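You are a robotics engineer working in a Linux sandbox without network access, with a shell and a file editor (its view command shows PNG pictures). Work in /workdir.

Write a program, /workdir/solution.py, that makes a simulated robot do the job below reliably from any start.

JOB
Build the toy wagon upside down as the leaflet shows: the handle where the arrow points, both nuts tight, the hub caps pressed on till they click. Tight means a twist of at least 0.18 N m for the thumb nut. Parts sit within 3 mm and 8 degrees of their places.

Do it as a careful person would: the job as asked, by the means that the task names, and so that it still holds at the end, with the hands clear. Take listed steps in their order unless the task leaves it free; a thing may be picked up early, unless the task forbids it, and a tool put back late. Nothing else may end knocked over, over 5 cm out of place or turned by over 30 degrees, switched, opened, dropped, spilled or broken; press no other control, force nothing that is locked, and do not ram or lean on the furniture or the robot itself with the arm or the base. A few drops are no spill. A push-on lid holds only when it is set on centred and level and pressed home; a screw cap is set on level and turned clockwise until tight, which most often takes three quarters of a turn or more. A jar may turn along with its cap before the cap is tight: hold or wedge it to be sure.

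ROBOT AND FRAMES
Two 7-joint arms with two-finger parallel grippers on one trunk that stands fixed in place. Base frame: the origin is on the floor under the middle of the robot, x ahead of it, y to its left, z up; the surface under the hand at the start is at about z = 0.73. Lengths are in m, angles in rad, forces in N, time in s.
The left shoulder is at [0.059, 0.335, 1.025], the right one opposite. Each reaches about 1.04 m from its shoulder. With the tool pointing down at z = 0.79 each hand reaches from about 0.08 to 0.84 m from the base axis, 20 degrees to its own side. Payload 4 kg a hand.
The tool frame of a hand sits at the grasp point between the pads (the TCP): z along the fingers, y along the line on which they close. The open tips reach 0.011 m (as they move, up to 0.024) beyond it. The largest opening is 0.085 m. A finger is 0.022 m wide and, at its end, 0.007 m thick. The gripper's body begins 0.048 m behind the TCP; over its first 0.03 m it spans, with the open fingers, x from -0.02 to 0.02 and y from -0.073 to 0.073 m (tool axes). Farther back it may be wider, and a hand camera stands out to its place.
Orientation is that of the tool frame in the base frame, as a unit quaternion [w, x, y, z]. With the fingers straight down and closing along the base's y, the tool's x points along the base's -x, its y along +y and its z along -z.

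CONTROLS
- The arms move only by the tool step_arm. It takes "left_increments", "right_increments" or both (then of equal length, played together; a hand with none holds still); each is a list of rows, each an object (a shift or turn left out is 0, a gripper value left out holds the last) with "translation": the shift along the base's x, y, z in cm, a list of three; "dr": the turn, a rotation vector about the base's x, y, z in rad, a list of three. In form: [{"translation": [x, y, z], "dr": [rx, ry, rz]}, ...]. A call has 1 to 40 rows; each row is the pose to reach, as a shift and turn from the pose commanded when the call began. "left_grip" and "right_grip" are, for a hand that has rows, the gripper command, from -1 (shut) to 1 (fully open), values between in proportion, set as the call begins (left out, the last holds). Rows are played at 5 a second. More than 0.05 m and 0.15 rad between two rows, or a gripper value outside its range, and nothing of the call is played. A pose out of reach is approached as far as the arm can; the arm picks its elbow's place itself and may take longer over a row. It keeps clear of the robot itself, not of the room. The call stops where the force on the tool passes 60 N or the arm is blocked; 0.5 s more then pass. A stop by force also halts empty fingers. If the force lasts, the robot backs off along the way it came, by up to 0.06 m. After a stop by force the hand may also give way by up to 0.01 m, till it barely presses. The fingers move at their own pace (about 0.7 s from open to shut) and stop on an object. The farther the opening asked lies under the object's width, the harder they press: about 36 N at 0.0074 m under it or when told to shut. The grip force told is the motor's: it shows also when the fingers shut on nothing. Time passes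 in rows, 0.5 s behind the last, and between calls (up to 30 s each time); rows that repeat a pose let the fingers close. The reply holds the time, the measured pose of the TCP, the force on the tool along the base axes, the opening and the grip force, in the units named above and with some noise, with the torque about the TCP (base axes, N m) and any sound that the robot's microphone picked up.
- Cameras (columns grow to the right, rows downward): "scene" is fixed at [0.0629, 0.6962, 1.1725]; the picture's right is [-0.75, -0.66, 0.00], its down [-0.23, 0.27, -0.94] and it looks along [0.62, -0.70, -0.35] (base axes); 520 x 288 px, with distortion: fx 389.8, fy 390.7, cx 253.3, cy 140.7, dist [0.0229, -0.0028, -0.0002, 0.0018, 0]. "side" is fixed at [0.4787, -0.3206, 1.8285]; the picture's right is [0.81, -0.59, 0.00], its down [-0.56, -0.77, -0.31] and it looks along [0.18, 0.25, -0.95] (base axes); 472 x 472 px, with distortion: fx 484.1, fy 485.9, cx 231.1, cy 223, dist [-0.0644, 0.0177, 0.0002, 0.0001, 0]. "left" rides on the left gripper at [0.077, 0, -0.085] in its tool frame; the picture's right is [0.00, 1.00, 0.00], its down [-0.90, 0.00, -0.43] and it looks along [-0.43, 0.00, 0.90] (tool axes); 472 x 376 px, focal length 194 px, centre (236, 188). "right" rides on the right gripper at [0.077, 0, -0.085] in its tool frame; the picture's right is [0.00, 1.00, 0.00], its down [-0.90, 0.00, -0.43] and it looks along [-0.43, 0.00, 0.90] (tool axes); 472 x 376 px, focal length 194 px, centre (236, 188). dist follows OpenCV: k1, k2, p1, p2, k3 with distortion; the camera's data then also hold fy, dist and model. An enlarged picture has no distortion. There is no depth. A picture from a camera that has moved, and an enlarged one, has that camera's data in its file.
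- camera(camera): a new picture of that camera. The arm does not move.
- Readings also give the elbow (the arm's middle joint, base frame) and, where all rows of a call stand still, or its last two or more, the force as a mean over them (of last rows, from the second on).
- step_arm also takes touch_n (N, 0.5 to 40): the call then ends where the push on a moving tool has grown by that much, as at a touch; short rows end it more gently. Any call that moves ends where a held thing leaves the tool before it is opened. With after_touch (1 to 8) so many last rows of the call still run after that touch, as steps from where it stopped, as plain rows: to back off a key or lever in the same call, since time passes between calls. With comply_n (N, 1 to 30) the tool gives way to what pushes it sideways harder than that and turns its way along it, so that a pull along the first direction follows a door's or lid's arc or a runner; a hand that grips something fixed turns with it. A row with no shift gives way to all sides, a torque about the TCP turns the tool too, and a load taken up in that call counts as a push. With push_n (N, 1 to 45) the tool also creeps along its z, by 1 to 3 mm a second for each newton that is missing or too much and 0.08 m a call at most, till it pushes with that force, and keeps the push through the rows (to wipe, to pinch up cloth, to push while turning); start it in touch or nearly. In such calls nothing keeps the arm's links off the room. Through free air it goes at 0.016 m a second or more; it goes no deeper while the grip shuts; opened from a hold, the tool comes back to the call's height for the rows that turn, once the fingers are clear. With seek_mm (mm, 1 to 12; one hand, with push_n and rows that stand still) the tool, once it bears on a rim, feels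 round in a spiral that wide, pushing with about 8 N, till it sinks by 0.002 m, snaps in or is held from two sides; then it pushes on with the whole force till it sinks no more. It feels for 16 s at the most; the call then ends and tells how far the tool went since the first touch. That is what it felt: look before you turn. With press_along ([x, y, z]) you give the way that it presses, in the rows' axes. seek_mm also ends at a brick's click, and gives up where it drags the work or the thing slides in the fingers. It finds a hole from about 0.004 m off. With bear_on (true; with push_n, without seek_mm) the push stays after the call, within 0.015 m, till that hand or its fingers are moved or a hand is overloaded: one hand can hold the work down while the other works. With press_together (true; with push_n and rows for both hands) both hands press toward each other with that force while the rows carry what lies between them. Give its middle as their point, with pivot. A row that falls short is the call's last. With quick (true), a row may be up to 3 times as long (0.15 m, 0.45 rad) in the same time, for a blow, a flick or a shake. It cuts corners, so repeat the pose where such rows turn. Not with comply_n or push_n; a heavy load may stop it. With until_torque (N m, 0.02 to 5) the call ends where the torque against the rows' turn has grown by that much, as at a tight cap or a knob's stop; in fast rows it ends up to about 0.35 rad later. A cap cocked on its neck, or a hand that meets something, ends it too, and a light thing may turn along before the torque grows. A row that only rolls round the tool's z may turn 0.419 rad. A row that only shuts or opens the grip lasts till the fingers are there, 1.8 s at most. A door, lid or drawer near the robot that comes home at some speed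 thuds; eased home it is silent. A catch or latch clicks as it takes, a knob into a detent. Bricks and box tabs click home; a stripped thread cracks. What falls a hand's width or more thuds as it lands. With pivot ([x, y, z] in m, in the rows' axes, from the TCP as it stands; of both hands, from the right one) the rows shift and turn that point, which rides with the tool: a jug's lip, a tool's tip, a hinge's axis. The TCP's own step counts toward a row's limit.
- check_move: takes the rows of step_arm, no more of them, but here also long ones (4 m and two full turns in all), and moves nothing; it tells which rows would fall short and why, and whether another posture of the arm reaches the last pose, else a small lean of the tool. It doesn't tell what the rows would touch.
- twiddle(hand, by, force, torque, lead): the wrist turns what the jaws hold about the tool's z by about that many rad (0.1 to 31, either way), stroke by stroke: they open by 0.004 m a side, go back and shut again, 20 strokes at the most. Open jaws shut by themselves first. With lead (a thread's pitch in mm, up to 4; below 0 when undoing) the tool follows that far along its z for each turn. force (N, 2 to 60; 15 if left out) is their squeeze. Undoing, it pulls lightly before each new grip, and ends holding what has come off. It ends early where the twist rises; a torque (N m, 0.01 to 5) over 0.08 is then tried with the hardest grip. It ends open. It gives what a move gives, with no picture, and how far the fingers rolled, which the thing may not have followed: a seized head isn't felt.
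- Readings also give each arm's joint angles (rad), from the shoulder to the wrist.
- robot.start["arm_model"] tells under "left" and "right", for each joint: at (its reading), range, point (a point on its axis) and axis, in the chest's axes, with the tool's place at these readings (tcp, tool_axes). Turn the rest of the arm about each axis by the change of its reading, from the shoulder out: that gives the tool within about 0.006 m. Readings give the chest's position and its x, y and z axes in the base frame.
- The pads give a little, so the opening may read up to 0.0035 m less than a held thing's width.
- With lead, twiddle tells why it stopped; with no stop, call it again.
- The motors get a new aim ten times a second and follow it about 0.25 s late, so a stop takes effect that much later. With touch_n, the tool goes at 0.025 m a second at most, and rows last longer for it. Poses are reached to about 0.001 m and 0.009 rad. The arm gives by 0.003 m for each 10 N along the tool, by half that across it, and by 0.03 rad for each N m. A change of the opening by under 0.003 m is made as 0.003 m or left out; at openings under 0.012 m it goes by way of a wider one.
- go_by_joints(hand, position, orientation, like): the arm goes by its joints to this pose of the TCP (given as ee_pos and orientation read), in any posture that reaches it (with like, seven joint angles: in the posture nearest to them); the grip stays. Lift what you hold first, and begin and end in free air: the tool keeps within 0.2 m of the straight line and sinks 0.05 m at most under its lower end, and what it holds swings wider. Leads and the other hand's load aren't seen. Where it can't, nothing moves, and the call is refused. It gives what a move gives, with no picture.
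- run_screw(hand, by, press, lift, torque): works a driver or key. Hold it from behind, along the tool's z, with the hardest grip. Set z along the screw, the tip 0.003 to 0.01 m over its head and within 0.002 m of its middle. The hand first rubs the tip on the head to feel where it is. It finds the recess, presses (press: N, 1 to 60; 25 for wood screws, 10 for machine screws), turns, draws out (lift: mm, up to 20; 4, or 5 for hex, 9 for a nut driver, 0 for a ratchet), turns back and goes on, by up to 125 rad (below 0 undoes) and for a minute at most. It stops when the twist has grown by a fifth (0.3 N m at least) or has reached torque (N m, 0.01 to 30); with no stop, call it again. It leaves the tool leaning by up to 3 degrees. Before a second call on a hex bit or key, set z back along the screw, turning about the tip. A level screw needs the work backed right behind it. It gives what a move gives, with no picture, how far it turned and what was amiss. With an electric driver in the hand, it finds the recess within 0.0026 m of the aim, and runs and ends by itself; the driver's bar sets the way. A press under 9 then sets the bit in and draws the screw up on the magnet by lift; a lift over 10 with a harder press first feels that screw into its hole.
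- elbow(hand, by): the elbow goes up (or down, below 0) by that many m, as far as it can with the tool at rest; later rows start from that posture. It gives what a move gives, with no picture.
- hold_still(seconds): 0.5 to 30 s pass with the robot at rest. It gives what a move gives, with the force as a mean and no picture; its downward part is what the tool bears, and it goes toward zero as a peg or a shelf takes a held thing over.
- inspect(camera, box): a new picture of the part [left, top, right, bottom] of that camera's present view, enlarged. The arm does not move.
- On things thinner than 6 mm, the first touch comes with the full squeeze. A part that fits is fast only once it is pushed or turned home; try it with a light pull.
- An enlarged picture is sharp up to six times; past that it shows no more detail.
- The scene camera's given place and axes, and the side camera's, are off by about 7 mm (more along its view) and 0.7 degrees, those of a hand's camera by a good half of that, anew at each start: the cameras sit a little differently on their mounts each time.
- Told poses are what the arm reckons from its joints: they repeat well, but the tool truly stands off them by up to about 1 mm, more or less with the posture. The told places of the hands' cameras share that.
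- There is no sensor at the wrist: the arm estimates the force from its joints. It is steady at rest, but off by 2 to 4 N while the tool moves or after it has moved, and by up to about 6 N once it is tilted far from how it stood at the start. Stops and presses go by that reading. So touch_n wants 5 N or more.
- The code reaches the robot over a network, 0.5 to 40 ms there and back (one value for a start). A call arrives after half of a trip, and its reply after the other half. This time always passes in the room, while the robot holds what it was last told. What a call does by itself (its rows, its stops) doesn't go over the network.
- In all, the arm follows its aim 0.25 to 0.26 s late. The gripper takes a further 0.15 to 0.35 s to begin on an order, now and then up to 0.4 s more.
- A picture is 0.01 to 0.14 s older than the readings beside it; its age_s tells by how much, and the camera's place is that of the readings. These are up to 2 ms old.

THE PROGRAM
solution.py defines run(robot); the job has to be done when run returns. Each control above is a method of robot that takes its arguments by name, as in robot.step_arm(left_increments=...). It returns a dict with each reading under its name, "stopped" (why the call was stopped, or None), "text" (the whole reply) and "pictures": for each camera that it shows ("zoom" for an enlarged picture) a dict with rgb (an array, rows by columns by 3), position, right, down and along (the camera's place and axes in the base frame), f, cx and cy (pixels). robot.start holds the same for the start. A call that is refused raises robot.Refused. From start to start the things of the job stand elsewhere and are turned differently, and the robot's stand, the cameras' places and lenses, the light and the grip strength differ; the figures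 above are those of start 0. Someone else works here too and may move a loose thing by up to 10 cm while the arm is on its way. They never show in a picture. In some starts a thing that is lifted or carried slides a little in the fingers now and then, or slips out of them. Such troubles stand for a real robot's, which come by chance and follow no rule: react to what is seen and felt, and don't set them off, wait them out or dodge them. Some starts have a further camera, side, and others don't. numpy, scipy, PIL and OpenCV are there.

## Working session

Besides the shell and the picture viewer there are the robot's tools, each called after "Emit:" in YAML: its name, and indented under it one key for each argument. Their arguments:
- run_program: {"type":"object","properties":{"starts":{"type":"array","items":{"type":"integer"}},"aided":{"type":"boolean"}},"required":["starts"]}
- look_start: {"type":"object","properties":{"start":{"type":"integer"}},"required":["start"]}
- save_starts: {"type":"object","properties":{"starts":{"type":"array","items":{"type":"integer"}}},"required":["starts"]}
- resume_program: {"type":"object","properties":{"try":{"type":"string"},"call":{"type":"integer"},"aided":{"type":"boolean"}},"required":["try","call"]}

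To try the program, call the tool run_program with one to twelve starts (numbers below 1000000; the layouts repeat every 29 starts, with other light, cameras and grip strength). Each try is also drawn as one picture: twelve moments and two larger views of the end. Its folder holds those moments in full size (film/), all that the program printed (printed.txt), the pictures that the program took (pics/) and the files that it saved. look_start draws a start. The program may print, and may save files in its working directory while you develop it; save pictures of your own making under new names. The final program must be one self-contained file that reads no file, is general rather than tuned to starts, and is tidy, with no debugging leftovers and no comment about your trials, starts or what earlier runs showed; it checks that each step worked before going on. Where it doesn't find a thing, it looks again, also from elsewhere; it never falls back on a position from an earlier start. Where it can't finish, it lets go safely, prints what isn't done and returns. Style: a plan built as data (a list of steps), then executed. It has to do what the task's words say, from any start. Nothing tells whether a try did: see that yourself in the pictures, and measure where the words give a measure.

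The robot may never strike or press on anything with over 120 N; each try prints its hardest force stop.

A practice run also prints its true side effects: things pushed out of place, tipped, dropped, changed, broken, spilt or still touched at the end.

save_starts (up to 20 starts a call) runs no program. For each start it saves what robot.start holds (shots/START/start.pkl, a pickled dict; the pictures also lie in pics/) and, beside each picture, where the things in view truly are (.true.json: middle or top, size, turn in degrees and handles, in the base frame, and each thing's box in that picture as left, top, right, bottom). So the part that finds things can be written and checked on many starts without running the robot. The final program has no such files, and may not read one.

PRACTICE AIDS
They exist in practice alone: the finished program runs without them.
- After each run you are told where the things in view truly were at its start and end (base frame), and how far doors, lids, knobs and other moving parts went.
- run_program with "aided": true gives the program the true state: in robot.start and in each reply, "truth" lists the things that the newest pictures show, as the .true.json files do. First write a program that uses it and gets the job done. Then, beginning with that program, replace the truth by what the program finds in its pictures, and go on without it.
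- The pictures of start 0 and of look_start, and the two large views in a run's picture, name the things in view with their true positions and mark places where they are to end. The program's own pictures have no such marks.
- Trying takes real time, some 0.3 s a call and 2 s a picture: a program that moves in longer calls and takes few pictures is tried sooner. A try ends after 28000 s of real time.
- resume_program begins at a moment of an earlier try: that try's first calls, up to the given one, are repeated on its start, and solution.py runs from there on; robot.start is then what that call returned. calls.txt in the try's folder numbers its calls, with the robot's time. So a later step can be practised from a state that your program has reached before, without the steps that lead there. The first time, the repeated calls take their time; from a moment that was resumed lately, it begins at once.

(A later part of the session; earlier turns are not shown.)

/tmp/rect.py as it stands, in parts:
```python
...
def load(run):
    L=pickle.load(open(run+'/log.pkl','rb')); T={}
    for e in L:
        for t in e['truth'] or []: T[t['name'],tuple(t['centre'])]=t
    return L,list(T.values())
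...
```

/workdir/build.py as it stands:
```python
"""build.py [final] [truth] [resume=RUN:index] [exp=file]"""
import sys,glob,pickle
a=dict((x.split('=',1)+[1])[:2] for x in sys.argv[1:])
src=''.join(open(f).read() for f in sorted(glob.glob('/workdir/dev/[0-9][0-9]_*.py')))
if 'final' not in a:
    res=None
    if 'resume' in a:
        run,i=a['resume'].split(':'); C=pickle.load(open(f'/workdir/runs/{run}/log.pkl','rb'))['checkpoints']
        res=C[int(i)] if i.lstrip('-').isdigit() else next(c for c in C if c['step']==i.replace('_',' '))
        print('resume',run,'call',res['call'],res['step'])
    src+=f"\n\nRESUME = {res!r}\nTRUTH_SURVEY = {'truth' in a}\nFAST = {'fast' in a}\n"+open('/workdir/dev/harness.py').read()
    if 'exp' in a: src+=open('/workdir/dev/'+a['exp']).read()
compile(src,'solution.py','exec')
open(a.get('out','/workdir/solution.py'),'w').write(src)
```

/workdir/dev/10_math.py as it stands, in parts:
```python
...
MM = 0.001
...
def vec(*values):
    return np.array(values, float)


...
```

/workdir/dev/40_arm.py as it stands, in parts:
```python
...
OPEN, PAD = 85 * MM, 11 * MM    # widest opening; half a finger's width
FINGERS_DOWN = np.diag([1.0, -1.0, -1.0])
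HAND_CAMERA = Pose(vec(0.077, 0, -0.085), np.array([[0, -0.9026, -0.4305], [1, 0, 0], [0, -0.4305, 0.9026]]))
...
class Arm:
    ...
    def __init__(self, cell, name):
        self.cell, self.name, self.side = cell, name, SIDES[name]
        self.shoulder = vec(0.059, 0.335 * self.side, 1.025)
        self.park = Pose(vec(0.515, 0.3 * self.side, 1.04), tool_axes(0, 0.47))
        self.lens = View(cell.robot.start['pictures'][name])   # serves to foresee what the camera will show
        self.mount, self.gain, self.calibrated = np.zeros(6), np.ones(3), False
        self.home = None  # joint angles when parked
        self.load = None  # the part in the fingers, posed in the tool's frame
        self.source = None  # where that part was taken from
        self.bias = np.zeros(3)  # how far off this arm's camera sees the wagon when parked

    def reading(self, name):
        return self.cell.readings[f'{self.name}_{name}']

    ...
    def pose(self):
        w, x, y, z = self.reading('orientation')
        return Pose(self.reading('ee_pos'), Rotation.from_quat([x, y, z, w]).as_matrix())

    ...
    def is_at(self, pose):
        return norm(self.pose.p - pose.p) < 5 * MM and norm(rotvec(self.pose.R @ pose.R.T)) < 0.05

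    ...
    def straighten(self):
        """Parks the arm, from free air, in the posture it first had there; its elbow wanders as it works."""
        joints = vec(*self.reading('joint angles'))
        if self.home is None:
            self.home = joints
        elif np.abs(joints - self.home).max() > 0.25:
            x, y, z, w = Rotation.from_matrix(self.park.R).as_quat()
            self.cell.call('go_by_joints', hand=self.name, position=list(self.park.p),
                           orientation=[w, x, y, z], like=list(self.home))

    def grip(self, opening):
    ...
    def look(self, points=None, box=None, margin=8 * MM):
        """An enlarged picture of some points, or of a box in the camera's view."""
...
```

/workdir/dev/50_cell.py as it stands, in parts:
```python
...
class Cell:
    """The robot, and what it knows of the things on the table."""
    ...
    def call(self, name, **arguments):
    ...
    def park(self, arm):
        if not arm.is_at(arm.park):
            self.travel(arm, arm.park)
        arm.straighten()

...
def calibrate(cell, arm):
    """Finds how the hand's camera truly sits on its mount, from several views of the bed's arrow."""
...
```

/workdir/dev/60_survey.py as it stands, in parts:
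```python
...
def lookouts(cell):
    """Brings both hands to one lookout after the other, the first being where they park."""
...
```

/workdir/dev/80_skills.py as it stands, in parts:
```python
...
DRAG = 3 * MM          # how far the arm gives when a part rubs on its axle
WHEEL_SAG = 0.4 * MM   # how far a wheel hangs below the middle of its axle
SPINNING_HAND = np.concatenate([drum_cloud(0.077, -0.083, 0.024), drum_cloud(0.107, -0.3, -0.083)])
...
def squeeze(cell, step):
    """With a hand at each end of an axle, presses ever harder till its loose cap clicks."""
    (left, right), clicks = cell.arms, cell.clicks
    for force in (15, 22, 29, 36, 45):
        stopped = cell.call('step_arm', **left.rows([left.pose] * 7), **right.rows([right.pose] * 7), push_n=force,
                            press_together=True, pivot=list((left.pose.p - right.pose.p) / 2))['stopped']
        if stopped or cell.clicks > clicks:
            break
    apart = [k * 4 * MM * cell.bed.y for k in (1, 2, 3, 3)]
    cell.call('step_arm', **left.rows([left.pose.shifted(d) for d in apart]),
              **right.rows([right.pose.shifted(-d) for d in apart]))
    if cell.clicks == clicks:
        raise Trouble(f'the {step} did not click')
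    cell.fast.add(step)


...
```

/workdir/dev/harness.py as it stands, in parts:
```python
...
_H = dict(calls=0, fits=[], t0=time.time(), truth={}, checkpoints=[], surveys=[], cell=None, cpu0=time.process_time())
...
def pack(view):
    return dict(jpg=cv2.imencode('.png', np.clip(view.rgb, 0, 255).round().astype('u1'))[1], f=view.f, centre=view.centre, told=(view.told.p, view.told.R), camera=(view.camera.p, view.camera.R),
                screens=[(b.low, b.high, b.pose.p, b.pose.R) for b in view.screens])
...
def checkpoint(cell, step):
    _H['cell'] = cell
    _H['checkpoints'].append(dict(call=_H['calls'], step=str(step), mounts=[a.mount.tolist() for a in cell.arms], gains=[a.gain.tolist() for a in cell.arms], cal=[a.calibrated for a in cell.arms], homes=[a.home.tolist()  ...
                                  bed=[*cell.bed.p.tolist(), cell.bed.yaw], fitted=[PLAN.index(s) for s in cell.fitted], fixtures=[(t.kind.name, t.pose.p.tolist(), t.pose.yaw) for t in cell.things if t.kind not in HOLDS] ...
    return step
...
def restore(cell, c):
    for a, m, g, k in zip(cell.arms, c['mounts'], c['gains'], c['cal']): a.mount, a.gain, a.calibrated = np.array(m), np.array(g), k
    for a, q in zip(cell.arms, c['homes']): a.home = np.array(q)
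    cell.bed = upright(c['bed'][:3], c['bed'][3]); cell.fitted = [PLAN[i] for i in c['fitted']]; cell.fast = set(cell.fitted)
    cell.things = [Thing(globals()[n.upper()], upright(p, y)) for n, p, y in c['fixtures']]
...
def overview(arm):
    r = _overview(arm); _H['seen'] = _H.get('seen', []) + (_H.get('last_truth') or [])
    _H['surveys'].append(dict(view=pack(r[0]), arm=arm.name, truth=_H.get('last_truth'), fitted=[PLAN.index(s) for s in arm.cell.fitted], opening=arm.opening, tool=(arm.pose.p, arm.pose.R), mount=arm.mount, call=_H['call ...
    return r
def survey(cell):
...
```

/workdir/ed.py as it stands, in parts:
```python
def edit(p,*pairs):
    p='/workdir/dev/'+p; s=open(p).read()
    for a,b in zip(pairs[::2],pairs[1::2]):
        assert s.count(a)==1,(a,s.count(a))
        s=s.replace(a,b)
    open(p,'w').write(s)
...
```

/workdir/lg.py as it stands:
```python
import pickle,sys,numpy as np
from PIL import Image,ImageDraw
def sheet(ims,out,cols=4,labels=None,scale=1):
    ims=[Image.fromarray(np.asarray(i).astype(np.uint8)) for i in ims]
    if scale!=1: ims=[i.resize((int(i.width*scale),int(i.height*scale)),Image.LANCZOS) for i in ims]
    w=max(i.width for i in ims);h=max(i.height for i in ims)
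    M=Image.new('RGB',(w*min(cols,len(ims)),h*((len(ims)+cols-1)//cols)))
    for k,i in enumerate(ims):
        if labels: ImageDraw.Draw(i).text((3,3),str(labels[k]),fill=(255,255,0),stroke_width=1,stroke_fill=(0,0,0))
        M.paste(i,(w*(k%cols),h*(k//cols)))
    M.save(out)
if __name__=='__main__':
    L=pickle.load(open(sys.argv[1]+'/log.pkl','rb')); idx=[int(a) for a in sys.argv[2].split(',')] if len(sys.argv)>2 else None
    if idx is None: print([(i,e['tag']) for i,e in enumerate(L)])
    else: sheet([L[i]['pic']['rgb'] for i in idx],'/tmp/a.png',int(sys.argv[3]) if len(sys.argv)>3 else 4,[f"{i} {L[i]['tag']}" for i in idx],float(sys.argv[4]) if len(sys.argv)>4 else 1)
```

```bash
cd /workdir; cat dev/x3.py ed.py so.py; cat fv.py; ls -la runs/023_*/*.pkl | awk '{print $5,$9}'; python - <<'E'
import pickle,numpy as np
np.set_printoptions(precision=2,suppress=True)
L=pickle.load(open('runs/024_start65/log.pkl','rb'))
for j in L['joints'][:2]: print(j[0],j[1],np.array(j[2]),j[3])
E
```

```text
def mosaic(cell, out):
    entry = []
    for arm in cell.arms:
        left = 56 + 35 * arm.side; g, arm.gain = arm.gain, np.ones(3)
        whole = pack(arm.look(box=[left, 0, left + 360, 287])); T = _H['last_truth']
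        tiles = [((left + 120 * i, 96 * j), pack(arm.look(box=[left + 120 * i, 96 * j, left + 120 * i + 120, 96 * j + 96]))) for i in range(3) for j in range(3)]
        entry.append(dict(view=whole, tiles=tiles, truth=T, opening=arm.opening, tool=(arm.pose.p, arm.pose.R), mount=arm.mount)); arm.gain = g
    out.append(entry); pickle.dump(out, open('mosaic.pkl', 'wb'))
def experiment(robot):
    cell = Cell(robot); out = []; rng = np.random.default_rng(int(1e4 * robot.start['left_ee_pos'][0]))
    for arm in cell.arms: arm.move(arm.park); arm.straighten()
    survey(cell)
    for arm in cell.arms: calibrate(cell, arm); cell.park(arm)
    survey(cell); mosaic(cell, out); first = [t.pose.p for t in cell.things]
    for kind in (CAP, CAP, CAP, NUT, NUT, WASHER, WHEEL, WHEEL, BEAM, BEAM):
        try:
            options = [(takes(cell, t, arm, hold), t, arm, hold) for t in cell.things if t.kind is kind and min(norm(t.pose.p - p) for p in first) < 0.002 for arm in cell.arms for hold in HOLDS[kind]]
            options = [o for o in options if o[0][1] is not None]
            if not options: continue
            (s, pose), t, arm, hold = max(options, key=lambda o: o[0][0] - o[3].cost)
            pick(cell, Transfer(s, arm, t, pose, hold, pose)); h = rng.uniform(0.0, 0.07)
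            arm.move(arm.pose.shifted(h * Z), 0.1); arm.load = None
            arm.play([arm.pose.shifted(k * 0.01 * unit(vec(0, -0.5 * arm.side, 1))) for k in range(1, 6)], grip=arm.opening + 0.015)
            cell.park(arm); survey(cell)
            T = [x for s in _H['surveys'][-2:] for x in s['truth'] if x['name'].endswith(kind.name)]
            x = min(T, key=lambda x: norm(vec(*x['centre']) - t.middle)); note('DROP', kind.name, 'h %.0f' % (1000 * h + 30), 'moved', mmv(vec(*x['centre']) - t.middle), 'tilt', x['tilt'])
        except Trouble as e:
            recover(cell); survey(cell)
    mosaic(cell, out)
def edit(p,*pairs):
    p='/workdir/dev/'+p; s=open(p).read()
    for a,b in zip(pairs[::2],pairs[1::2]):
        assert s.count(a)==1,(a,s.count(a))
        s=s.replace(a,b)
    open(p,'w').write(s)
def redef(p,name,new):
    """replace top-level def/class name (up to the next top-level statement after two blank lines)"""
    import re
    p='/workdir/dev/'+p; s=open(p).read()
    m=re.search(r'^(def|class) '+name+r'\b',s,re.M); assert m,name
    e=s.find('\n\n\n',m.start()); e=len(s) if e<0 else e
    s=s[:m.start()]+new.strip('\n')+(s[e:] or '\n')
    open(p,'w').write(s)
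"""Offline survey on mosaics."""
exec(open('/workdir/fv.py').read().split("if __name__")[0])
H=open('/workdir/dev/harness.py').read(); exec(H[H.index('def truth_things'):H.index('def truth_survey')])
import copy,time,os
START=pickle.load(open('/workdir/shots/0/start.pkl','rb'))
class R:
    start=START
    def inspect(s,camera,box):
        e=s.entry[camera=='right']; l,t,r,b=box
        W,Hh=472,376; k=min(W/(r-l),Hh/(b-t)); w,h=int(round((r-l)*k)),int(round((b-t)*k))
        whole=unpack(e['view']); f0=194.0
        # the base camera: focal length from the tiles
        t0=unpack(e['tiles'][0][1]); k0=t0.size[1]/96; f0=t0.f/k0; c0=(t0.centre+.5)/k0+e['tiles'][0][0]
        f=f0*k; c=(c0-(l,t))*k
        if (r-l)>300: v=whole; rgb=v.rgb; f=v.f; c=v.centre+.5
        else:
            gx,gy=np.meshgrid(np.arange(w,dtype='f4'),np.arange(h,dtype='f4')); rgb=None
            for v in [whole]+[unpack(x[1]) for x in e['tiles']]:
                mx=((gx+.5-c[0])/f*v.f+v.centre[0]).astype('f4'); my=((gy+.5-c[1])/f*v.f+v.centre[1]).astype('f4')
                im=cv2.remap(v.rgb,mx,my,cv2.INTER_LINEAR,borderMode=cv2.BORDER_REPLICATE)
                if rgb is None: rgb=im
                else:
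                    m=(mx>=-.5)&(my>=-.5)&(mx<=v.size[0]-.5)&(my<=v.size[1]-.5); rgb[m]=im[m]
        P=whole.told; s.n+=1
        return {'pictures':{'zoom':dict(rgb=rgb,f=f,cx=c[0],cy=c[1],position=P.p,right=P.x,down=P.y,along=P.z)}}
def mosaics():
    return [(os.path.basename(os.path.dirname(f)),k) for f in sorted(glob.glob('/workdir/runs/*/mosaic.pkl')) for k in range(len(pickle.load(open(f,'rb'))))]
def setup(run,k):
    r=R(); r.n=0; r.entry=pickle.load(open(f'/workdir/runs/{run}/mosaic.pkl','rb'))[k]; cell=Cell(r); cell.readings=dict(r.start); cell.park=lambda a:None
    for arm,s in zip(cell.arms,r.entry):
        q=Rotation.from_matrix(s['tool'][1]).as_quat(); cell.readings.update({arm.name+'_ee_pos':s['tool'][0],arm.name+'_orientation':[q[3],*q[:3]],arm.name+'_grip_width':s['opening']})
        arm.calibrated=True; arm.mount=s['mount']; arm.move=lambda *a:None
    cell.raw=list({(t['name'],tuple(t['centre'])):t for s in r.entry for t in s['truth']}.values())
    cell.truth=truth_things(cell.raw)
    return cell
def report(cell):
    out=[]
    for t in cell.wagon()[:1]+cell.things:
        c=[o for o in cell.raw if o['name'].endswith(t.kind.name)]
        if c:
            mid=t.pose.at((t.kind.cloud.min(0)+t.kind.cloud.max(0))/2) if t.kind in (HANDLE,) else t.middle
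            o=min(c,key=lambda o:norm(vec(*o['centre'])-mid)); tilt=np.degrees(angle_between(t.pose.z,Z))
            out.append('%s %.1f'%(t.kind.name,1000*norm((vec(*o['centre'])-mid)[:2]))+(' t%.0f/%.0f'%(tilt,o['tilt']) if abs(tilt-o['tilt'])>5 else ''))
        else: out.append(t.kind.name+str((t.pose.p[:2]*1000).round().astype(int)))
    return 'MISSING %s '%{l.kind.name:missing(cell,l) for l in LOOKS if missing(cell,l)}+' '.join(out)
def offline(run,k):
    cell=setup(run,k); globals()['LOOKOUTS']=[]
    t0=time.time(); survey(cell); print(run,k,'%.0fs'%(time.time()-t0),'pics',cell.robot.n,report(cell))
    return cell
LOG=[]
_fs=fit_shape; _id=identify
def fit_shape(views,shape,prior,*a):
    f=_fs(views,shape,prior,*a); LOG[-1]['fits'].append((views[0],shape,prior,f)) if LOG else 0; return f
def identify(cell,seed,kind):
    LOG.append(dict(kind=kind,seed=seed,fits=[])); r=LOG[-1]['thing']=_id(cell,seed,kind); return r
def tile(e):
    v,shape,prior,f=next((x for x in e['fits'] if e['thing'] and x[3].pose is e['thing'].pose),None) or max(e['fits'],key=lambda x:x[3].merit)
    return draw(rgb8(v),v,shape,f.pose),'%s s%.2f %.2f/%d t%.1f'%('OK' if e['thing'] else 'no',e['seed'].strength,f.support,f.count,angle_between(f.pose.z,Z)),f.support
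#MAIN
if __name__=='__main__':
    M=mosaics(); I=[a for a in sys.argv[1:] if a[0].isdigit()]; K=[a for a in sys.argv[1:] if not a[0].isdigit()]
    import multiprocessing as mp
    def job(i):
        del LOG[:]; offline(*M[i]); sys.stdout.flush(); return [(e['kind'].name,bool(e['thing']),e['thing'] and round(angle_between(e['thing'].pose.z,Z),1),M[i],tile(e)) for e in LOG if e['fits']]
    cv2.setNumThreads(1)
    with mp.Pool(2) as P: out=sum(P.map(job,idxs(I[0]) if I else range(len(M)),1),[])
    pickle.dump(out,open('/tmp/tiles.pkl','wb'))
"""fv.py RUN idx,idx|a-b [cols] [scale]: sheet of fits -> /tmp/a.png"""
import sys,glob,pickle
sys.path.insert(0,'/workdir')
exec(''.join(open(f).read() for f in sorted(glob.glob('/workdir/dev/[0-9][0-9]_*.py'))))
from lg import sheet
np.set_printoptions(precision=2,suppress=True,linewidth=200)
def unpack(d):
    v=View.__new__(View); v.rgb=cv2.imdecode(d['jpg'],1).astype('f4'); v.f=d['f']; v.centre=d['centre']; v.size=vec(*v.rgb.shape[1::-1])
    v.told=Pose(*d['told']); v.camera=Pose(*d['camera']); v.screens=[Box(a,b,Pose(p,R)) for a,b,p,R in d['screens']]; v.channels={}
    return v
def draw(im,v,shape,pose,col=(0,255,255),k=1):
    m=match_edges(v,shape,pose,2); ok=m.found&(np.abs(misfit(v,m,pose,0))<1.3)
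    for p,o in zip(v.project(pose.at(m.points)),ok): cv2.circle(im,tuple(int(a) for a in ((p+.5)*k-.5)*16),14 if o else 22,col if o else (255,0,255),-1,cv2.LINE_AA,4)
    return im
def rgb8(v): return np.clip(v.rgb,0,255).astype('u1').copy()
def loadlog(run): return pickle.load(open(f'/workdir/runs/{run}/log.pkl','rb'))
def idxs(s): return [i for p in s.split(',') for i in (range(int(p.split('-')[0]),int(p.split('-')[1])+1) if '-' in p else [int(p)])]
if __name__=='__main__':
    F=loadlog(sys.argv[1])['fits']; I=[i for i in idxs(sys.argv[2]) if i<len(F)]; ims=[]
    for i in I:
        v=unpack(F[i]['view']); ims.append(draw(rgb8(v),v,globals()[F[i]['shape']],Pose(*F[i]['pose'])))
    sheet(ims,'/tmp/a.png',int(sys.argv[3]) if len(sys.argv)>3 else 4,[f"{i} {F[i]['who']} {F[i]['support']:.2f}" for i in I],float(sys.argv[4]) if len(sys.argv)>4 else 1)
6787540 runs/023_start29/log.pkl
4643686 runs/023_start29/mosaic.pkl
5951288 runs/023_start32/log.pkl
4639712 runs/023_start32/mosaic.pkl
10748955 runs/023_start35/log.pkl
9202922 runs/023_start35/mosaic.pkl
9527390 runs/023_start36/log.pkl
4956442 runs/023_start36/mosaic.pkl
1672810 runs/023_start39/log.pkl
10984270 runs/023_start41/log.pkl
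8486946 runs/023_start41/mosaic.pkl
10614853 runs/023_start44/log.pkl
8204025 runs/023_start44/mosaic.pkl
5675924 runs/023_start46/log.pkl
4467670 runs/023_start46/mosaic.pkl
1 left [ 0.04  0.07 -0.05  1.93  0.07  0.67 -0.13] [0.52 0.3  1.04]
2 right [-0.48  0.1  -0.62  1.91  0.18  0.69 -0.23] [ 0.52 -0.3   1.04]
```

```bash
cd /workdir; python - <<'E'
from ed import *
edit('40_arm.py',
"""        self.home = None  # joint angles when parked
""","",
"""        \"\"\"Parks the arm, from free air, in the posture it first had there; its elbow wanders as it works.\"\"\"
        joints = vec(*self.reading('joint angles'))
        if self.home is None:
            self.home = joints
        elif np.abs(joints - self.home).max() > 0.25:
            x, y, z, w = Rotation.from_matrix(self.park.R).as_quat()
            self.cell.call('go_by_joints', hand=self.name, position=list(self.park.p),
                           orientation=[w, x, y, z], like=list(self.home))
""",
"""        \"\"\"Parks the arm, from free air, with its elbow up; the elbow wanders as the arm works.\"\"\"
        if not self.is_at(self.park) or np.abs(self.reading('joint angles') - ELBOW_UP).max() > 0.35:
            x, y, z, w = Rotation.from_matrix(self.park.R).as_quat()
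            self.cell.call('go_by_joints', hand=self.name, position=list(self.park.p),
                           orientation=[w, x, y, z], like=list(ELBOW_UP))
""",
"FINGERS_DOWN = np","ELBOW_UP = vec(0, 0.07, 0, 1.93, 0, 0.67, 0)   # joint angles of a parked arm\nFINGERS_DOWN = np")
edit('50_cell.py',"        if not arm.is_at(arm.park):\n            self.travel","        if self.bed and not arm.is_at(arm.park):\n            self.travel")
edit('80_skills.py',"    apart = [k * 4 * MM * cell.bed.y for k in (1, 2, 3, 3)]\n","    apart = [t * (GIVE * force + 12 * MM) * cell.bed.y for t in np.linspace(0.1, 1, 10)]\n",
"WHEEL_SAG = 0.4","GIVE = 0.8 * MM        # how far a hand's aim lies beyond what it presses sideways, for each newton\nWHEEL_SAG = 0.4")
edit('harness.py'," homes=[a.home.tolist() for a in cell.arms],","","    for a, q in zip(cell.arms, c['homes']): a.home = np.array(q)\n","")
E
cat > dev/x4.py <<'E'

def mosaic(cell, out):
    entry = []
    for arm in cell.arms:
        left = 56 + 35 * arm.side; g, arm.gain = arm.gain, np.ones(3)
        whole = pack(arm.look(box=[left, 0, left + 360, 287])); T = _H['last_truth']
        tiles = [((left + 90 * i, 72 * j), pack(arm.look(box=[left + 90 * i, 72 * j, left + 90 * i + 90, 72 * j + 72]))) for i in range(4) for j in range(3)]
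        entry.append(dict(view=whole, tiles=tiles, tile_h=72, truth=T, opening=arm.opening, tool=(arm.pose.p, arm.pose.R), mount=arm.mount)); arm.gain = g
    out.append(entry); pickle.dump(out, open('mosaic.pkl', 'wb'))
def experiment(robot):
    cell = Cell(robot); out = []
    survey(cell)
    for arm in cell.arms: calibrate(cell, arm); cell.park(arm)
    survey(cell); mosaic(cell, out)
    for _ in lookouts(cell):
        for arm in cell.arms: overview(arm)
E
sed -i "s|k0=t0.size\[1\]/96|k0=t0.size[1]/e.get('tile_h',96)|" so.py; python build.py fast exp=x4.py
```

```text
(no output)
```

Emit:
run_program:
  starts: [58,70,73,63,68,59,62,64,66,67,69,71]
  aided: true

```text
start 58: the program ran to its end; ended at 108 s after 110 calls; force stops 0; side effects: none; picture: runs/025_start58/film.png
truly, at the start (base frame, m): wagon bed middle [0.712, 0.03, 0.778], turned -98.0 degrees; axle beam middle [0.579, 0.273, 0.747], turned -93.0 degrees; wagon wheel middle [0.725, 0.305, 0.764], turned -176.0 degrees; wagon wheel middle [0.73, 0.239, 0.764], turned -176.0 degrees; thick washer middle [0.867, -0.223, 0.74], turned -106.0 degrees; axle beam middle [0.548, -0.301, 0.747], turned -125.0 degrees; wagon wheel middle [0.745, -0.219, 0.764], turned 2.0 degrees; wagon wheel middle [0.747, -0.285, 0.764], turned 2.0 degrees; thick washer middle [0.853, -0.271, 0.74], turned -106.0 degrees; wagon handle middle [0.896, 0.155, 0.736], turned 7.0 degrees; hub cap middle [0.626, 0.137, 0.739], turned -115.0 degrees; hub cap middle [0.769, 0.148, 0.739], turned -78.0 degrees; thumb nut middle [0.567, -0.391, 0.737], turned -92.0 degrees; hub cap middle [0.568, -0.16, 0.739], turned -115.0 degrees; hub cap middle [0.635, -0.304, 0.739], turned -84.0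 degrees; thumb nut middle [0.688, -0.372, 0.737], turned -127.0 degrees
truly, at the end (base frame, m): wagon bed middle [0.712, 0.03, 0.778], turned -98.0 degrees; axle beam middle [0.579, 0.273, 0.747], turned -93.0 degrees; wagon wheel middle [0.725, 0.305, 0.764], turned -176.0 degrees; wagon wheel middle [0.73, 0.239, 0.764], turned -176.0 degrees; thick washer middle [0.867, -0.223, 0.74], turned -106.0 degrees; axle beam middle [0.548, -0.301, 0.747], turned -125.0 degrees; wagon wheel middle [0.745, -0.219, 0.764], turned 2.0 degrees; wagon wheel middle [0.747, -0.285, 0.764], turned 2.0 degrees; thick washer middle [0.853, -0.271, 0.74], turned -106.0 degrees; wagon handle middle [0.896, 0.155, 0.736], turned 7.0 degrees; hub cap middle [0.626, 0.137, 0.739], turned -115.0 degrees; hub cap middle [0.769, 0.148, 0.739], turned -78.0 degrees; thumb nut middle [0.567, -0.391, 0.737], turned -92.0 degrees; hub cap middle [0.568, -0.16, 0.739], turned -115.0 degrees; hub cap middle [0.635, -0.304, 0.739], turned -84.0 degrees; thumb nut middle [0.688, -0.372, 0.737], turned -127.0 degrees

start 70: the program ran to its end; ended at 103 s after 106 calls; force stops 0; side effects: none; picture: runs/025_start70/film.png
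truly, at the start (base frame, m): wagon bed middle [0.669, 0.021, 0.778], turned -117.0 degrees; axle beam middle [0.602, 0.283, 0.747], turned -86.0 degrees; wagon wheel middle [0.72, 0.325, 0.764], turned 176.0 degrees; wagon wheel middle [0.716, 0.259, 0.764], turned 176.0 degrees; thick washer middle [0.867, -0.177, 0.74], turned -107.0 degrees; axle beam middle [0.548, -0.273, 0.747], turned -98.0 degrees; wagon wheel middle [0.737, -0.225, 0.764], turned 8.0 degrees; wagon wheel middle [0.747, -0.29, 0.764], turned 8.0 degrees; thick washer middle [0.852, -0.225, 0.74], turned -107.0 degrees; wagon handle middle [0.847, 0.252, 0.736], turned 28.0 degrees; hub cap middle [0.697, 0.179, 0.739], turned -124.0 degrees; hub cap middle [0.539, 0.201, 0.739], turned -113.0 degrees; thumb nut middle [0.627, -0.361, 0.737], turned -104.0 degrees; hub cap middle [0.581, -0.158, 0.739], turned -125.0 degrees; hub cap middle [0.52, -0.172, 0.739], turned -106.0 degrees; thumb nut middle [0.682, -0.382, 0.737], turned -57.0 degrees
truly, at the end (base frame, m): wagon bed middle [0.669, 0.021, 0.778], turned -117.0 degrees; axle beam middle [0.602, 0.283, 0.747], turned -86.0 degrees; wagon wheel middle [0.72, 0.325, 0.764], turned 176.0 degrees; wagon wheel middle [0.716, 0.259, 0.764], turned 176.0 degrees; thick washer middle [0.867, -0.177, 0.74], turned -107.0 degrees; axle beam middle [0.548, -0.273, 0.747], turned -98.0 degrees; wagon wheel middle [0.737, -0.225, 0.764], turned 8.0 degrees; wagon wheel middle [0.747, -0.29, 0.764], turned 8.0 degrees; thick washer middle [0.852, -0.225, 0.74], turned -107.0 degrees; wagon handle middle [0.847, 0.252, 0.736], turned 28.0 degrees; hub cap middle [0.697, 0.179, 0.739], turned -124.0 degrees; hub cap middle [0.539, 0.201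, 0.739], turned -113.0 degrees; thumb nut middle [0.627, -0.361, 0.737], turned -104.0 degrees; hub cap middle [0.581, -0.158, 0.739], turned -125.0 degrees; hub cap middle [0.52, -0.172, 0.739], turned -106.0 degrees; thumb nut middle [0.682, -0.382, 0.737], turned -57.0 degrees

start 73: the program ran to its end; ended at 110 s after 111 calls; force stops 0; side effects: none; picture: runs/025_start73/film.png
truly, at the start (base frame, m): wagon bed middle [0.713, -0.02, 0.778], turned -91.0 degrees; axle beam middle [0.558, 0.258, 0.747], turned -123.0 degrees; wagon wheel middle [0.733, 0.28, 0.764], turned 173.0 degrees; wagon wheel middle [0.726, 0.215, 0.764], turned 173.0 degrees; thick washer middle [0.832, -0.153, 0.74], turned -86.0 degrees; axle beam middle [0.575, -0.292, 0.747], turned -85.0 degrees; wagon wheel middle [0.739, -0.153, 0.764], turned -18.0 degrees; wagon wheel middle [0.719, -0.216, 0.764], turned -18.0 degrees; thick washer middle [0.835, -0.202, 0.74], turned -86.0 degrees; wagon handle middle [0.824, 0.215, 0.736], turned 0.0 degrees; hub cap middle [0.603, 0.146, 0.739], turned -52.0 degrees; hub cap middle [0.654, 0.292, 0.739], turned -101.0 degrees; thumb nut middle [0.737, -0.281, 0.737], turned -92.0 degrees; hub cap middle [0.559, -0.073, 0.739], turned -63.0 degrees; hub cap middle [0.631, -0.176, 0.739], turned -65.0 degrees; thumb nut middle [0.711, -0.359, 0.737], turned -85.0 degrees
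truly, at the end (base frame, m): wagon bed middle [0.713, -0.02, 0.778], turned -91.0 degrees; axle beam middle [0.558, 0.258, 0.747], turned -123.0 degrees; wagon wheel middle [0.733, 0.28, 0.764], turned 173.0 degrees; wagon wheel middle [0.726, 0.215, 0.764], turned 173.0 degrees; thick washer middle [0.832, -0.153, 0.74], turned -86.0 degrees; axle beam middle [0.575, -0.292, 0.747], turned -85.0 degrees; wagon wheel middle [0.739, -0.153, 0.764], turned -18.0 degrees; wagon wheel middle [0.719, -0.216, 0.764], turned -18.0 degrees; thick washer middle [0.835, -0.202, 0.74], turned -86.0 degrees; wagon handle middle [0.824, 0.215, 0.736], turned 0.0 degrees; hub cap middle [0.603, 0.146, 0.739], turned -52.0 degrees; hub cap middle [0.654, 0.292, 0.739], turned -101.0 degrees; thumb nut middle [0.737, -0.281, 0.737], turned -92.0 degrees; hub cap middle [0.559, -0.073, 0.739], turned -63.0 degrees; hub cap middle [0.631, -0.176, 0.739], turned -65.0 degrees; thumb nut middle [0.711, -0.359, 0.737], turned -85.0 degrees

start 63: the program ran to its end; ended at 106 s after 108 calls; force stops 0; side effects: none; picture: runs/025_start63/film.png
truly, at the start (base frame, m): wagon bed middle [0.671, 0.016, 0.778], turned -124.0 degrees; axle beam middle [0.542, 0.237, 0.747], turned -100.0 degrees; wagon wheel middle [0.739, 0.251, 0.764], turned 164.0 degrees; wagon wheel middle [0.72, 0.188, 0.764], turned 164.0 degrees; thick washer middle [0.932, -0.169, 0.74], turned -105.0 degrees; axle beam middle [0.573, -0.307, 0.747], turned -108.0 degrees; wagon wheel middle [0.736, -0.19, 0.764], turned 1.0 degrees; wagon wheel middle [0.737, -0.256, 0.764], turned 1.0 degrees; thick washer middle [0.919, -0.217, 0.74], turned -105.0 degrees; wagon handle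 middle [0.897, 0.232, 0.736], turned -3.0 degrees; hub cap middle [0.654, 0.186, 0.739], turned -89.0 degrees; hub cap middle [0.598, 0.225, 0.739], turned -122.0 degrees; thumb nut middle [0.643, -0.359, 0.737], turned -76.0 degrees; hub cap middle [0.741, -0.128, 0.739], turned -89.0 degrees; hub cap middle [0.59, -0.162, 0.739], turned -89.0 degrees; thumb nut middle [0.791, -0.339, 0.737], turned -120.0 degrees
truly, at the end (base frame, m): wagon bed middle [0.671, 0.016, 0.778], turned -124.0 degrees; axle beam middle [0.542, 0.237, 0.747], turned -100.0 degrees; wagon wheel middle [0.739, 0.251, 0.764], turned 164.0 degrees; wagon wheel middle [0.72, 0.188, 0.764], turned 164.0 degrees; thick washer middle [0.932, -0.169, 0.74], turned -105.0 degrees; axle beam middle [0.573, -0.307, 0.747], turned -108.0 degrees; wagon wheel middle [0.736, -0.19, 0.764], turned 1.0 degrees; wagon wheel middle [0.737, -0.256, 0.764], turned 1.0 degrees; thick washer middle [0.919, -0.217, 0.74], turned -105.0 degrees; wagon handle middle [0.897, 0.232, 0.736], turned -3.0 degrees; hub cap middle [0.654, 0.186, 0.739], turned -89.0 degrees; hub cap middle [0.598, 0.225, 0.739], turned -122.0 degrees; thumb nut middle [0.643, -0.359, 0.737], turned -76.0 degrees; hub cap middle [0.741, -0.128, 0.739], turned -89.0 degrees; hub cap middle [0.59, -0.162, 0.739], turned -89.0 degrees; thumb nut middle [0.791, -0.339, 0.737], turned -120.0 degrees

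start 68: the program ran to its end; ended at 105 s after 105 calls; force stops 0; side effects: none; picture: runs/025_start68/film.png
truly, at the start (base frame, m): wagon bed middle [0.656, -0.04, 0.778], turned -107.0 degrees; axle beam middle [0.595, 0.303, 0.747], turned -82.0 degrees; wagon wheel middle [0.74, 0.319, 0.764], turned 173.0 degrees; wagon wheel middle [0.732, 0.254, 0.764], turned 173.0 degrees; thick washer middle [0.841, -0.182, 0.74], turned -62.0 degrees; axle beam middle [0.587, -0.254, 0.747], turned -85.0 degrees; wagon wheel middle [0.708, -0.203, 0.764], turned 4.0 degrees; wagon wheel middle [0.712, -0.268, 0.764], turned 4.0 degrees; thick washer middle [0.865, -0.226, 0.74], turned -62.0 degrees; wagon handle middle [0.869, 0.158, 0.736], turned 33.0 degrees; hub cap middle [0.635, 0.148, 0.739], turned -60.0 degrees; hub cap middle [0.644, 0.258, 0.739], turned -95.0 degrees; thumb nut middle [0.652, -0.37, 0.737], turned -98.0 degrees; hub cap middle [0.53, -0.167, 0.739], turned -66.0 degrees; hub cap middle [0.649, -0.252, 0.739], turned -70.0 degrees; thumb nut middle [0.792, -0.341, 0.737], turned -119.0 degrees
truly, at the end (base frame, m): wagon bed middle [0.656, -0.04, 0.778], turned -107.0 degrees; axle beam middle [0.595, 0.303, 0.747], turned -82.0 degrees; wagon wheel middle [0.74, 0.319, 0.764], turned 173.0 degrees; wagon wheel middle [0.732, 0.254, 0.764], turned 173.0 degrees; thick washer middle [0.841, -0.182, 0.74], turned -62.0 degrees; axle beam middle [0.587, -0.254, 0.747], turned -85.0 degrees; wagon wheel middle [0.708, -0.203, 0.764], turned 4.0 degrees; wagon wheel middle [0.712, -0.268, 0.764], turned 4.0 degrees; thick washer middle [0.865, -0.226, 0.74], turned -62.0 degrees; wagon handle middle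 [0.869, 0.158, 0.736], turned 33.0 degrees; hub cap middle [0.635, 0.148, 0.739], turned -60.0 degrees; hub cap middle [0.644, 0.258, 0.739], turned -95.0 degrees; thumb nut middle [0.652, -0.37, 0.737], turned -98.0 degrees; hub cap middle [0.53, -0.167, 0.739], turned -66.0 degrees; hub cap middle [0.649, -0.252, 0.739], turned -70.0 degrees; thumb nut middle [0.792, -0.341, 0.737], turned -119.0 degrees

start 59: the program ran to its end; ended at 93 s after 98 calls; force stops 0; side effects: none; picture: runs/025_start59/film.png
truly, at the start (base frame, m): wagon bed middle [0.685, 0.045, 0.778], turned -86.0 degrees; axle beam middle [0.548, 0.211, 0.747], turned -91.0 degrees; wagon wheel middle [0.712, 0.331, 0.764], turned 173.0 degrees; wagon wheel middle [0.704, 0.265, 0.764], turned 173.0 degrees; thick washer middle [0.808, -0.214, 0.74], turned -82.0 degrees; axle beam middle [0.597, -0.187, 0.747], turned -85.0 degrees; wagon wheel middle [0.741, -0.141, 0.764], turned -3.0 degrees; wagon wheel middle [0.738, -0.207, 0.764], turned -3.0 degrees; thick washer middle [0.815, -0.263, 0.74], turned -82.0 degrees; wagon handle middle [0.817, 0.253, 0.736], turned 7.0 degrees; hub cap middle [0.628, 0.15, 0.739], turned -115.0 degrees; hub cap middle [0.718, 0.192, 0.739], turned -110.0 degrees; thumb nut middle [0.612, -0.368, 0.737], turned -84.0 degrees; hub cap middle [0.554, -0.07, 0.739], turned -56.0 degrees; hub cap middle [0.648, -0.23, 0.739], turned -56.0 degrees; thumb nut middle [0.704, -0.306, 0.737], turned -55.0 degrees
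truly, at the end (base frame, m): wagon bed middle [0.685, 0.045, 0.778], turned -86.0 degrees; axle beam middle [0.548, 0.211, 0.747], turned -91.0 degrees; wagon wheel middle [0.712, 0.331, 0.764], turned 173.0 degrees; wagon wheel middle [0.704, 0.265, 0.764], turned 173.0 degrees; thick washer middle [0.808, -0.214, 0.74], turned -82.0 degrees; axle beam middle [0.597, -0.187, 0.747], turned -85.0 degrees; wagon wheel middle [0.741, -0.141, 0.764], turned -3.0 degrees; wagon wheel middle [0.738, -0.207, 0.764], turned -3.0 degrees; thick washer middle [0.815, -0.263, 0.74], turned -82.0 degrees; wagon handle middle [0.817, 0.253, 0.736], turned 7.0 degrees; hub cap middle [0.628, 0.15, 0.739], turned -115.0 degrees; hub cap middle [0.718, 0.192, 0.739], turned -110.0 degrees; thumb nut middle [0.612, -0.368, 0.737], turned -84.0 degrees; hub cap middle [0.554, -0.07, 0.739], turned -56.0 degrees; hub cap middle [0.648, -0.23, 0.739], turned -56.0 degrees; thumb nut middle [0.704, -0.306, 0.737], turned -55.0 degrees

start 62: the program ran to its end; ended at 98 s after 100 calls; force stops 0; side effects: none; picture: runs/025_start62/film.png
truly, at the start (base frame, m): wagon bed middle [0.68, -0.023, 0.778], turned -128.0 degrees; axle beam middle [0.526, 0.283, 0.747], turned -89.0 degrees; wagon wheel middle [0.744, 0.224, 0.764], turned 166.0 degrees; wagon wheel middle [0.728, 0.16, 0.764], turned 166.0 degrees; thick washer middle [0.84, -0.247, 0.74], turned -85.0 degrees; axle beam middle [0.516, -0.26, 0.747], turned -84.0 degrees; wagon wheel middle [0.706, -0.21, 0.764], turned 8.0 degrees; wagon wheel middle [0.715, -0.275, 0.764], turned 8.0 degrees; thick washer middle [0.844, -0.297, 0.74], turned -85.0 degrees; wagon handle middle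 [0.829, 0.196, 0.736], turned 1.0 degrees; hub cap middle [0.652, 0.209, 0.739], turned -95.0 degrees; hub cap middle [0.638, 0.31, 0.739], turned -94.0 degrees; thumb nut middle [0.655, -0.397, 0.737], turned -105.0 degrees; hub cap middle [0.624, -0.178, 0.739], turned -56.0 degrees; hub cap middle [0.645, -0.292, 0.739], turned -109.0 degrees; thumb nut middle [0.781, -0.325, 0.737], turned -74.0 degrees
truly, at the end (base frame, m): wagon bed middle [0.68, -0.023, 0.778], turned -128.0 degrees; axle beam middle [0.526, 0.283, 0.747], turned -89.0 degrees; wagon wheel middle [0.744, 0.224, 0.764], turned 166.0 degrees; wagon wheel middle [0.728, 0.16, 0.764], turned 166.0 degrees; thick washer middle [0.84, -0.247, 0.74], turned -85.0 degrees; axle beam middle [0.516, -0.26, 0.747], turned -84.0 degrees; wagon wheel middle [0.706, -0.21, 0.764], turned 8.0 degrees; wagon wheel middle [0.715, -0.275, 0.764], turned 8.0 degrees; thick washer middle [0.844, -0.297, 0.74], turned -85.0 degrees; wagon handle middle [0.829, 0.196, 0.736], turned 1.0 degrees; hub cap middle [0.652, 0.209, 0.739], turned -95.0 degrees; hub cap middle [0.638, 0.31, 0.739], turned -94.0 degrees; thumb nut middle [0.655, -0.397, 0.737], turned -105.0 degrees; hub cap middle [0.624, -0.178, 0.739], turned -56.0 degrees; hub cap middle [0.645, -0.292, 0.739], turned -109.0 degrees; thumb nut middle [0.781, -0.325, 0.737], turned -74.0 degrees

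start 64: the program ran to its end; ended at 104 s after 107 calls; force stops 0; side effects: none; picture: runs/025_start64/film.png
truly, at the start (base frame, m): wagon bed middle [0.647, -0.034, 0.778], turned -87.0 degrees; axle beam middle [0.53, 0.186, 0.747], turned -76.0 degrees; wagon wheel middle [0.707, 0.235, 0.764], turned 176.0 degrees; wagon wheel middle [0.703, 0.169, 0.764], turned 176.0 degrees; thick washer middle [0.822, -0.168, 0.74], turned -97.0 degrees; axle beam middle [0.553, -0.265, 0.747], turned -103.0 degrees; wagon wheel middle [0.724, -0.218, 0.764], turned 18.0 degrees; wagon wheel middle [0.745, -0.281, 0.764], turned 18.0 degrees; thick washer middle [0.816, -0.218, 0.74], turned -97.0 degrees; wagon handle middle [0.8, 0.16, 0.736], turned 4.0 degrees; hub cap middle [0.604, 0.089, 0.739], turned -85.0 degrees; hub cap middle [0.756, 0.306, 0.739], turned -78.0 degrees; thumb nut middle [0.608, -0.367, 0.737], turned -104.0 degrees; hub cap middle [0.682, -0.15, 0.739], turned -104.0 degrees; hub cap middle [0.523, -0.149, 0.739], turned -60.0 degrees; thumb nut middle [0.674, -0.401, 0.737], turned -58.0 degrees
truly, at the end (base frame, m): wagon bed middle [0.647, -0.034, 0.778], turned -87.0 degrees; axle beam middle [0.53, 0.186, 0.747], turned -76.0 degrees; wagon wheel middle [0.707, 0.235, 0.764], turned 176.0 degrees; wagon wheel middle [0.703, 0.169, 0.764], turned 176.0 degrees; thick washer middle [0.822, -0.168, 0.74], turned -97.0 degrees; axle beam middle [0.553, -0.265, 0.747], turned -103.0 degrees; wagon wheel middle [0.724, -0.218, 0.764], turned 18.0 degrees; wagon wheel middle [0.745, -0.281, 0.764], turned 18.0 degrees; thick washer middle [0.816, -0.218, 0.74], turned -97.0 degrees; wagon handle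 middle [0.8, 0.16, 0.736], turned 4.0 degrees; hub cap middle [0.604, 0.089, 0.739], turned -85.0 degrees; hub cap middle [0.756, 0.306, 0.739], turned -78.0 degrees; thumb nut middle [0.608, -0.367, 0.737], turned -104.0 degrees; hub cap middle [0.682, -0.15, 0.739], turned -104.0 degrees; hub cap middle [0.523, -0.149, 0.739], turned -60.0 degrees; thumb nut middle [0.674, -0.401, 0.737], turned -58.0 degrees

start 66: the program ran to its end; ended at 97 s after 99 calls; force stops 0; side effects: none; picture: runs/025_start66/film.png
truly, at the start (base frame, m): wagon bed middle [0.645, -0.02, 0.778], turned -96.0 degrees; axle beam middle [0.584, 0.152, 0.747], turned -112.0 degrees; wagon wheel middle [0.731, 0.24, 0.764], turned -177.0 degrees; wagon wheel middle [0.735, 0.174, 0.764], turned -177.0 degrees; thick washer middle [0.865, -0.196, 0.74], turned -71.0 degrees; axle beam middle [0.561, -0.243, 0.747], turned -93.0 degrees; wagon wheel middle [0.742, -0.227, 0.764], turned -31.0 degrees; wagon wheel middle [0.708, -0.284, 0.764], turned -31.0 degrees; thick washer middle [0.881, -0.243, 0.74], turned -71.0 degrees; wagon handle middle [0.861, 0.111, 0.736], turned 13.0 degrees; hub cap middle [0.763, 0.101, 0.739], turned -114.0 degrees; hub cap middle [0.576, 0.297, 0.739], turned -115.0 degrees; thumb nut middle [0.613, -0.367, 0.737], turned -121.0 degrees; hub cap middle [0.713, -0.159, 0.739], turned -95.0 degrees; hub cap middle [0.629, -0.24, 0.739], turned -58.0 degrees; thumb nut middle [0.709, -0.39, 0.737], turned -82.0 degrees
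truly, at the end (base frame, m): wagon bed middle [0.645, -0.02, 0.778], turned -96.0 degrees; axle beam middle [0.584, 0.152, 0.747], turned -112.0 degrees; wagon wheel middle [0.731, 0.24, 0.764], turned -177.0 degrees; wagon wheel middle [0.735, 0.174, 0.764], turned -177.0 degrees; thick washer middle [0.865, -0.196, 0.74], turned -71.0 degrees; axle beam middle [0.561, -0.243, 0.747], turned -93.0 degrees; wagon wheel middle [0.742, -0.227, 0.764], turned -31.0 degrees; wagon wheel middle [0.708, -0.284, 0.764], turned -31.0 degrees; thick washer middle [0.881, -0.243, 0.74], turned -71.0 degrees; wagon handle middle [0.861, 0.111, 0.736], turned 13.0 degrees; hub cap middle [0.763, 0.101, 0.739], turned -114.0 degrees; hub cap middle [0.576, 0.297, 0.739], turned -115.0 degrees; thumb nut middle [0.613, -0.367, 0.737], turned -121.0 degrees; hub cap middle [0.713, -0.159, 0.739], turned -95.0 degrees; hub cap middle [0.629, -0.24, 0.739], turned -58.0 degrees; thumb nut middle [0.709, -0.39, 0.737], turned -82.0 degrees

start 67: the program ran to its end; ended at 94 s after 100 calls; force stops 0; side effects: none; picture: runs/025_start67/film.png
truly, at the start (base frame, m): wagon bed middle [0.643, 0.004, 0.778], turned -91.0 degrees; axle beam middle [0.595, 0.241, 0.747], turned -82.0 degrees; wagon wheel middle [0.713, 0.274, 0.764], turned -174.0 degrees; wagon wheel middle [0.72, 0.208, 0.764], turned -174.0 degrees; thick washer middle [0.827, -0.076, 0.74], turned -124.0 degrees; axle beam middle [0.535, -0.249, 0.747], turned -97.0 degrees; wagon wheel middle [0.733, -0.195, 0.764], turned 3.0 degrees; wagon wheel middle [0.736, -0.261, 0.764], turned 3.0 degrees; thick washer middle [0.799, -0.117, 0.74], turned -124.0 degrees; wagon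 handle middle [0.832, 0.272, 0.736], turned 20.0 degrees; hub cap middle [0.71, 0.105, 0.739], turned -121.0 degrees; hub cap middle [0.656, 0.138, 0.739], turned -108.0 degrees; thumb nut middle [0.594, -0.254, 0.737], turned -58.0 degrees; hub cap middle [0.597, -0.154, 0.739], turned -68.0 degrees; hub cap middle [0.609, -0.308, 0.739], turned -84.0 degrees; thumb nut middle [0.608, -0.396, 0.737], turned -115.0 degrees
truly, at the end (base frame, m): wagon bed middle [0.643, 0.004, 0.778], turned -91.0 degrees; axle beam middle [0.595, 0.241, 0.747], turned -82.0 degrees; wagon wheel middle [0.713, 0.274, 0.764], turned -174.0 degrees; wagon wheel middle [0.72, 0.208, 0.764], turned -174.0 degrees; thick washer middle [0.827, -0.076, 0.74], turned -124.0 degrees; axle beam middle [0.535, -0.249, 0.747], turned -97.0 degrees; wagon wheel middle [0.733, -0.195, 0.764], turned 3.0 degrees; wagon wheel middle [0.736, -0.261, 0.764], turned 3.0 degrees; thick washer middle [0.799, -0.117, 0.74], turned -124.0 degrees; wagon handle middle [0.832, 0.272, 0.736], turned 20.0 degrees; hub cap middle [0.71, 0.105, 0.739], turned -121.0 degrees; hub cap middle [0.656, 0.138, 0.739], turned -108.0 degrees; thumb nut middle [0.594, -0.254, 0.737], turned -58.0 degrees; hub cap middle [0.597, -0.154, 0.739], turned -68.0 degrees; hub cap middle [0.609, -0.308, 0.739], turned -84.0 degrees; thumb nut middle [0.608, -0.396, 0.737], turned -115.0 degrees

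start 69: the program ran to its end; ended at 96 s after 97 calls; force stops 0; side effects: none; picture: runs/025_start69/film.png
truly, at the start (base frame, m): wagon bed middle [0.682, -0.03, 0.778], turned -90.0 degrees; axle beam middle [0.541, 0.161, 0.747], turned -105.0 degrees; wagon wheel middle [0.703, 0.209, 0.764], turned -176.0 degrees; wagon wheel middle [0.707, 0.144, 0.764], turned -176.0 degrees; thick washer middle [0.857, -0.075, 0.74], turned -82.0 degrees; axle beam middle [0.524, -0.247, 0.747], turned -100.0 degrees; wagon wheel middle [0.747, -0.185, 0.764], turned 0.0 degrees; wagon wheel middle [0.747, -0.251, 0.764], turned 0.0 degrees; thick washer middle [0.864, -0.124, 0.74], turned -82.0 degrees; wagon handle middle [0.822, 0.269, 0.736], turned -7.0 degrees; hub cap middle [0.604, 0.149, 0.739], turned -108.0 degrees; hub cap middle [0.673, 0.297, 0.739], turned -83.0 degrees; thumb nut middle [0.583, -0.306, 0.737], turned -110.0 degrees; hub cap middle [0.666, -0.217, 0.739], turned -119.0 degrees; hub cap middle [0.667, -0.175, 0.739], turned -90.0 degrees; thumb nut middle [0.833, -0.369, 0.737], turned -99.0 degrees
truly, at the end (base frame, m): wagon bed middle [0.682, -0.03, 0.778], turned -90.0 degrees; axle beam middle [0.541, 0.161, 0.747], turned -105.0 degrees; wagon wheel middle [0.703, 0.209, 0.764], turned -176.0 degrees; wagon wheel middle [0.707, 0.144, 0.764], turned -176.0 degrees; thick washer middle [0.857, -0.075, 0.74], turned -82.0 degrees; axle beam middle [0.524, -0.247, 0.747], turned -100.0 degrees; wagon wheel middle [0.747, -0.185, 0.764], turned 0.0 degrees; wagon wheel middle [0.747, -0.251, 0.764], turned 0.0 degrees; thick washer middle [0.864, -0.124, 0.74], turned -82.0 degrees; wagon handle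 middle [0.822, 0.269, 0.736], turned -7.0 degrees; hub cap middle [0.604, 0.149, 0.739], turned -108.0 degrees; hub cap middle [0.673, 0.297, 0.739], turned -83.0 degrees; thumb nut middle [0.583, -0.306, 0.737], turned -110.0 degrees; hub cap middle [0.666, -0.217, 0.739], turned -119.0 degrees; hub cap middle [0.667, -0.175, 0.739], turned -90.0 degrees; thumb nut middle [0.833, -0.369, 0.737], turned -99.0 degrees

start 71: the program ran to its end; ended at 103 s after 105 calls; force stops 0; side effects: none; picture: runs/025_start71/film.png
truly, at the start (base frame, m): wagon bed middle [0.647, -0.026, 0.778], turned -120.0 degrees; axle beam middle [0.58, 0.264, 0.747], turned -101.0 degrees; wagon wheel middle [0.744, 0.205, 0.764], turned 174.0 degrees; wagon wheel middle [0.737, 0.14, 0.764], turned 174.0 degrees; thick washer middle [0.879, -0.209, 0.74], turned -103.0 degrees; axle beam middle [0.563, -0.268, 0.747], turned -104.0 degrees; wagon wheel middle [0.72, -0.204, 0.764], turned -4.0 degrees; wagon wheel middle [0.715, -0.27, 0.764], turned -4.0 degrees; thick washer middle [0.868, -0.257, 0.74], turned -103.0 degrees; wagon handle middle [0.891, 0.133, 0.736], turned -20.0 degrees; hub cap middle [0.646, 0.207, 0.739], turned -62.0 degrees; hub cap middle [0.606, 0.158, 0.739], turned -121.0 degrees; thumb nut middle [0.624, -0.346, 0.737], turned -81.0 degrees; hub cap middle [0.579, -0.164, 0.739], turned -102.0 degrees; hub cap middle [0.637, -0.288, 0.739], turned -97.0 degrees; thumb nut middle [0.733, -0.38, 0.737], turned -68.0 degrees
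truly, at the end (base frame, m): wagon bed middle [0.647, -0.026, 0.778], turned -120.0 degrees; axle beam middle [0.58, 0.264, 0.747], turned -101.0 degrees; wagon wheel middle [0.744, 0.205, 0.764], turned 174.0 degrees; wagon wheel middle [0.737, 0.14, 0.764], turned 174.0 degrees; thick washer middle [0.879, -0.209, 0.74], turned -103.0 degrees; axle beam middle [0.563, -0.268, 0.747], turned -104.0 degrees; wagon wheel middle [0.72, -0.204, 0.764], turned -4.0 degrees; wagon wheel middle [0.715, -0.27, 0.764], turned -4.0 degrees; thick washer middle [0.868, -0.257, 0.74], turned -103.0 degrees; wagon handle middle [0.891, 0.133, 0.736], turned -20.0 degrees; hub cap middle [0.646, 0.207, 0.739], turned -62.0 degrees; hub cap middle [0.606, 0.158, 0.739], turned -121.0 degrees; thumb nut middle [0.624, -0.346, 0.737], turned -81.0 degrees; hub cap middle [0.579, -0.164, 0.739], turned -102.0 degrees; hub cap middle [0.637, -0.288, 0.739], turned -97.0 degrees; thumb nut middle [0.733, -0.38, 0.737], turned -68.0 degrees
```

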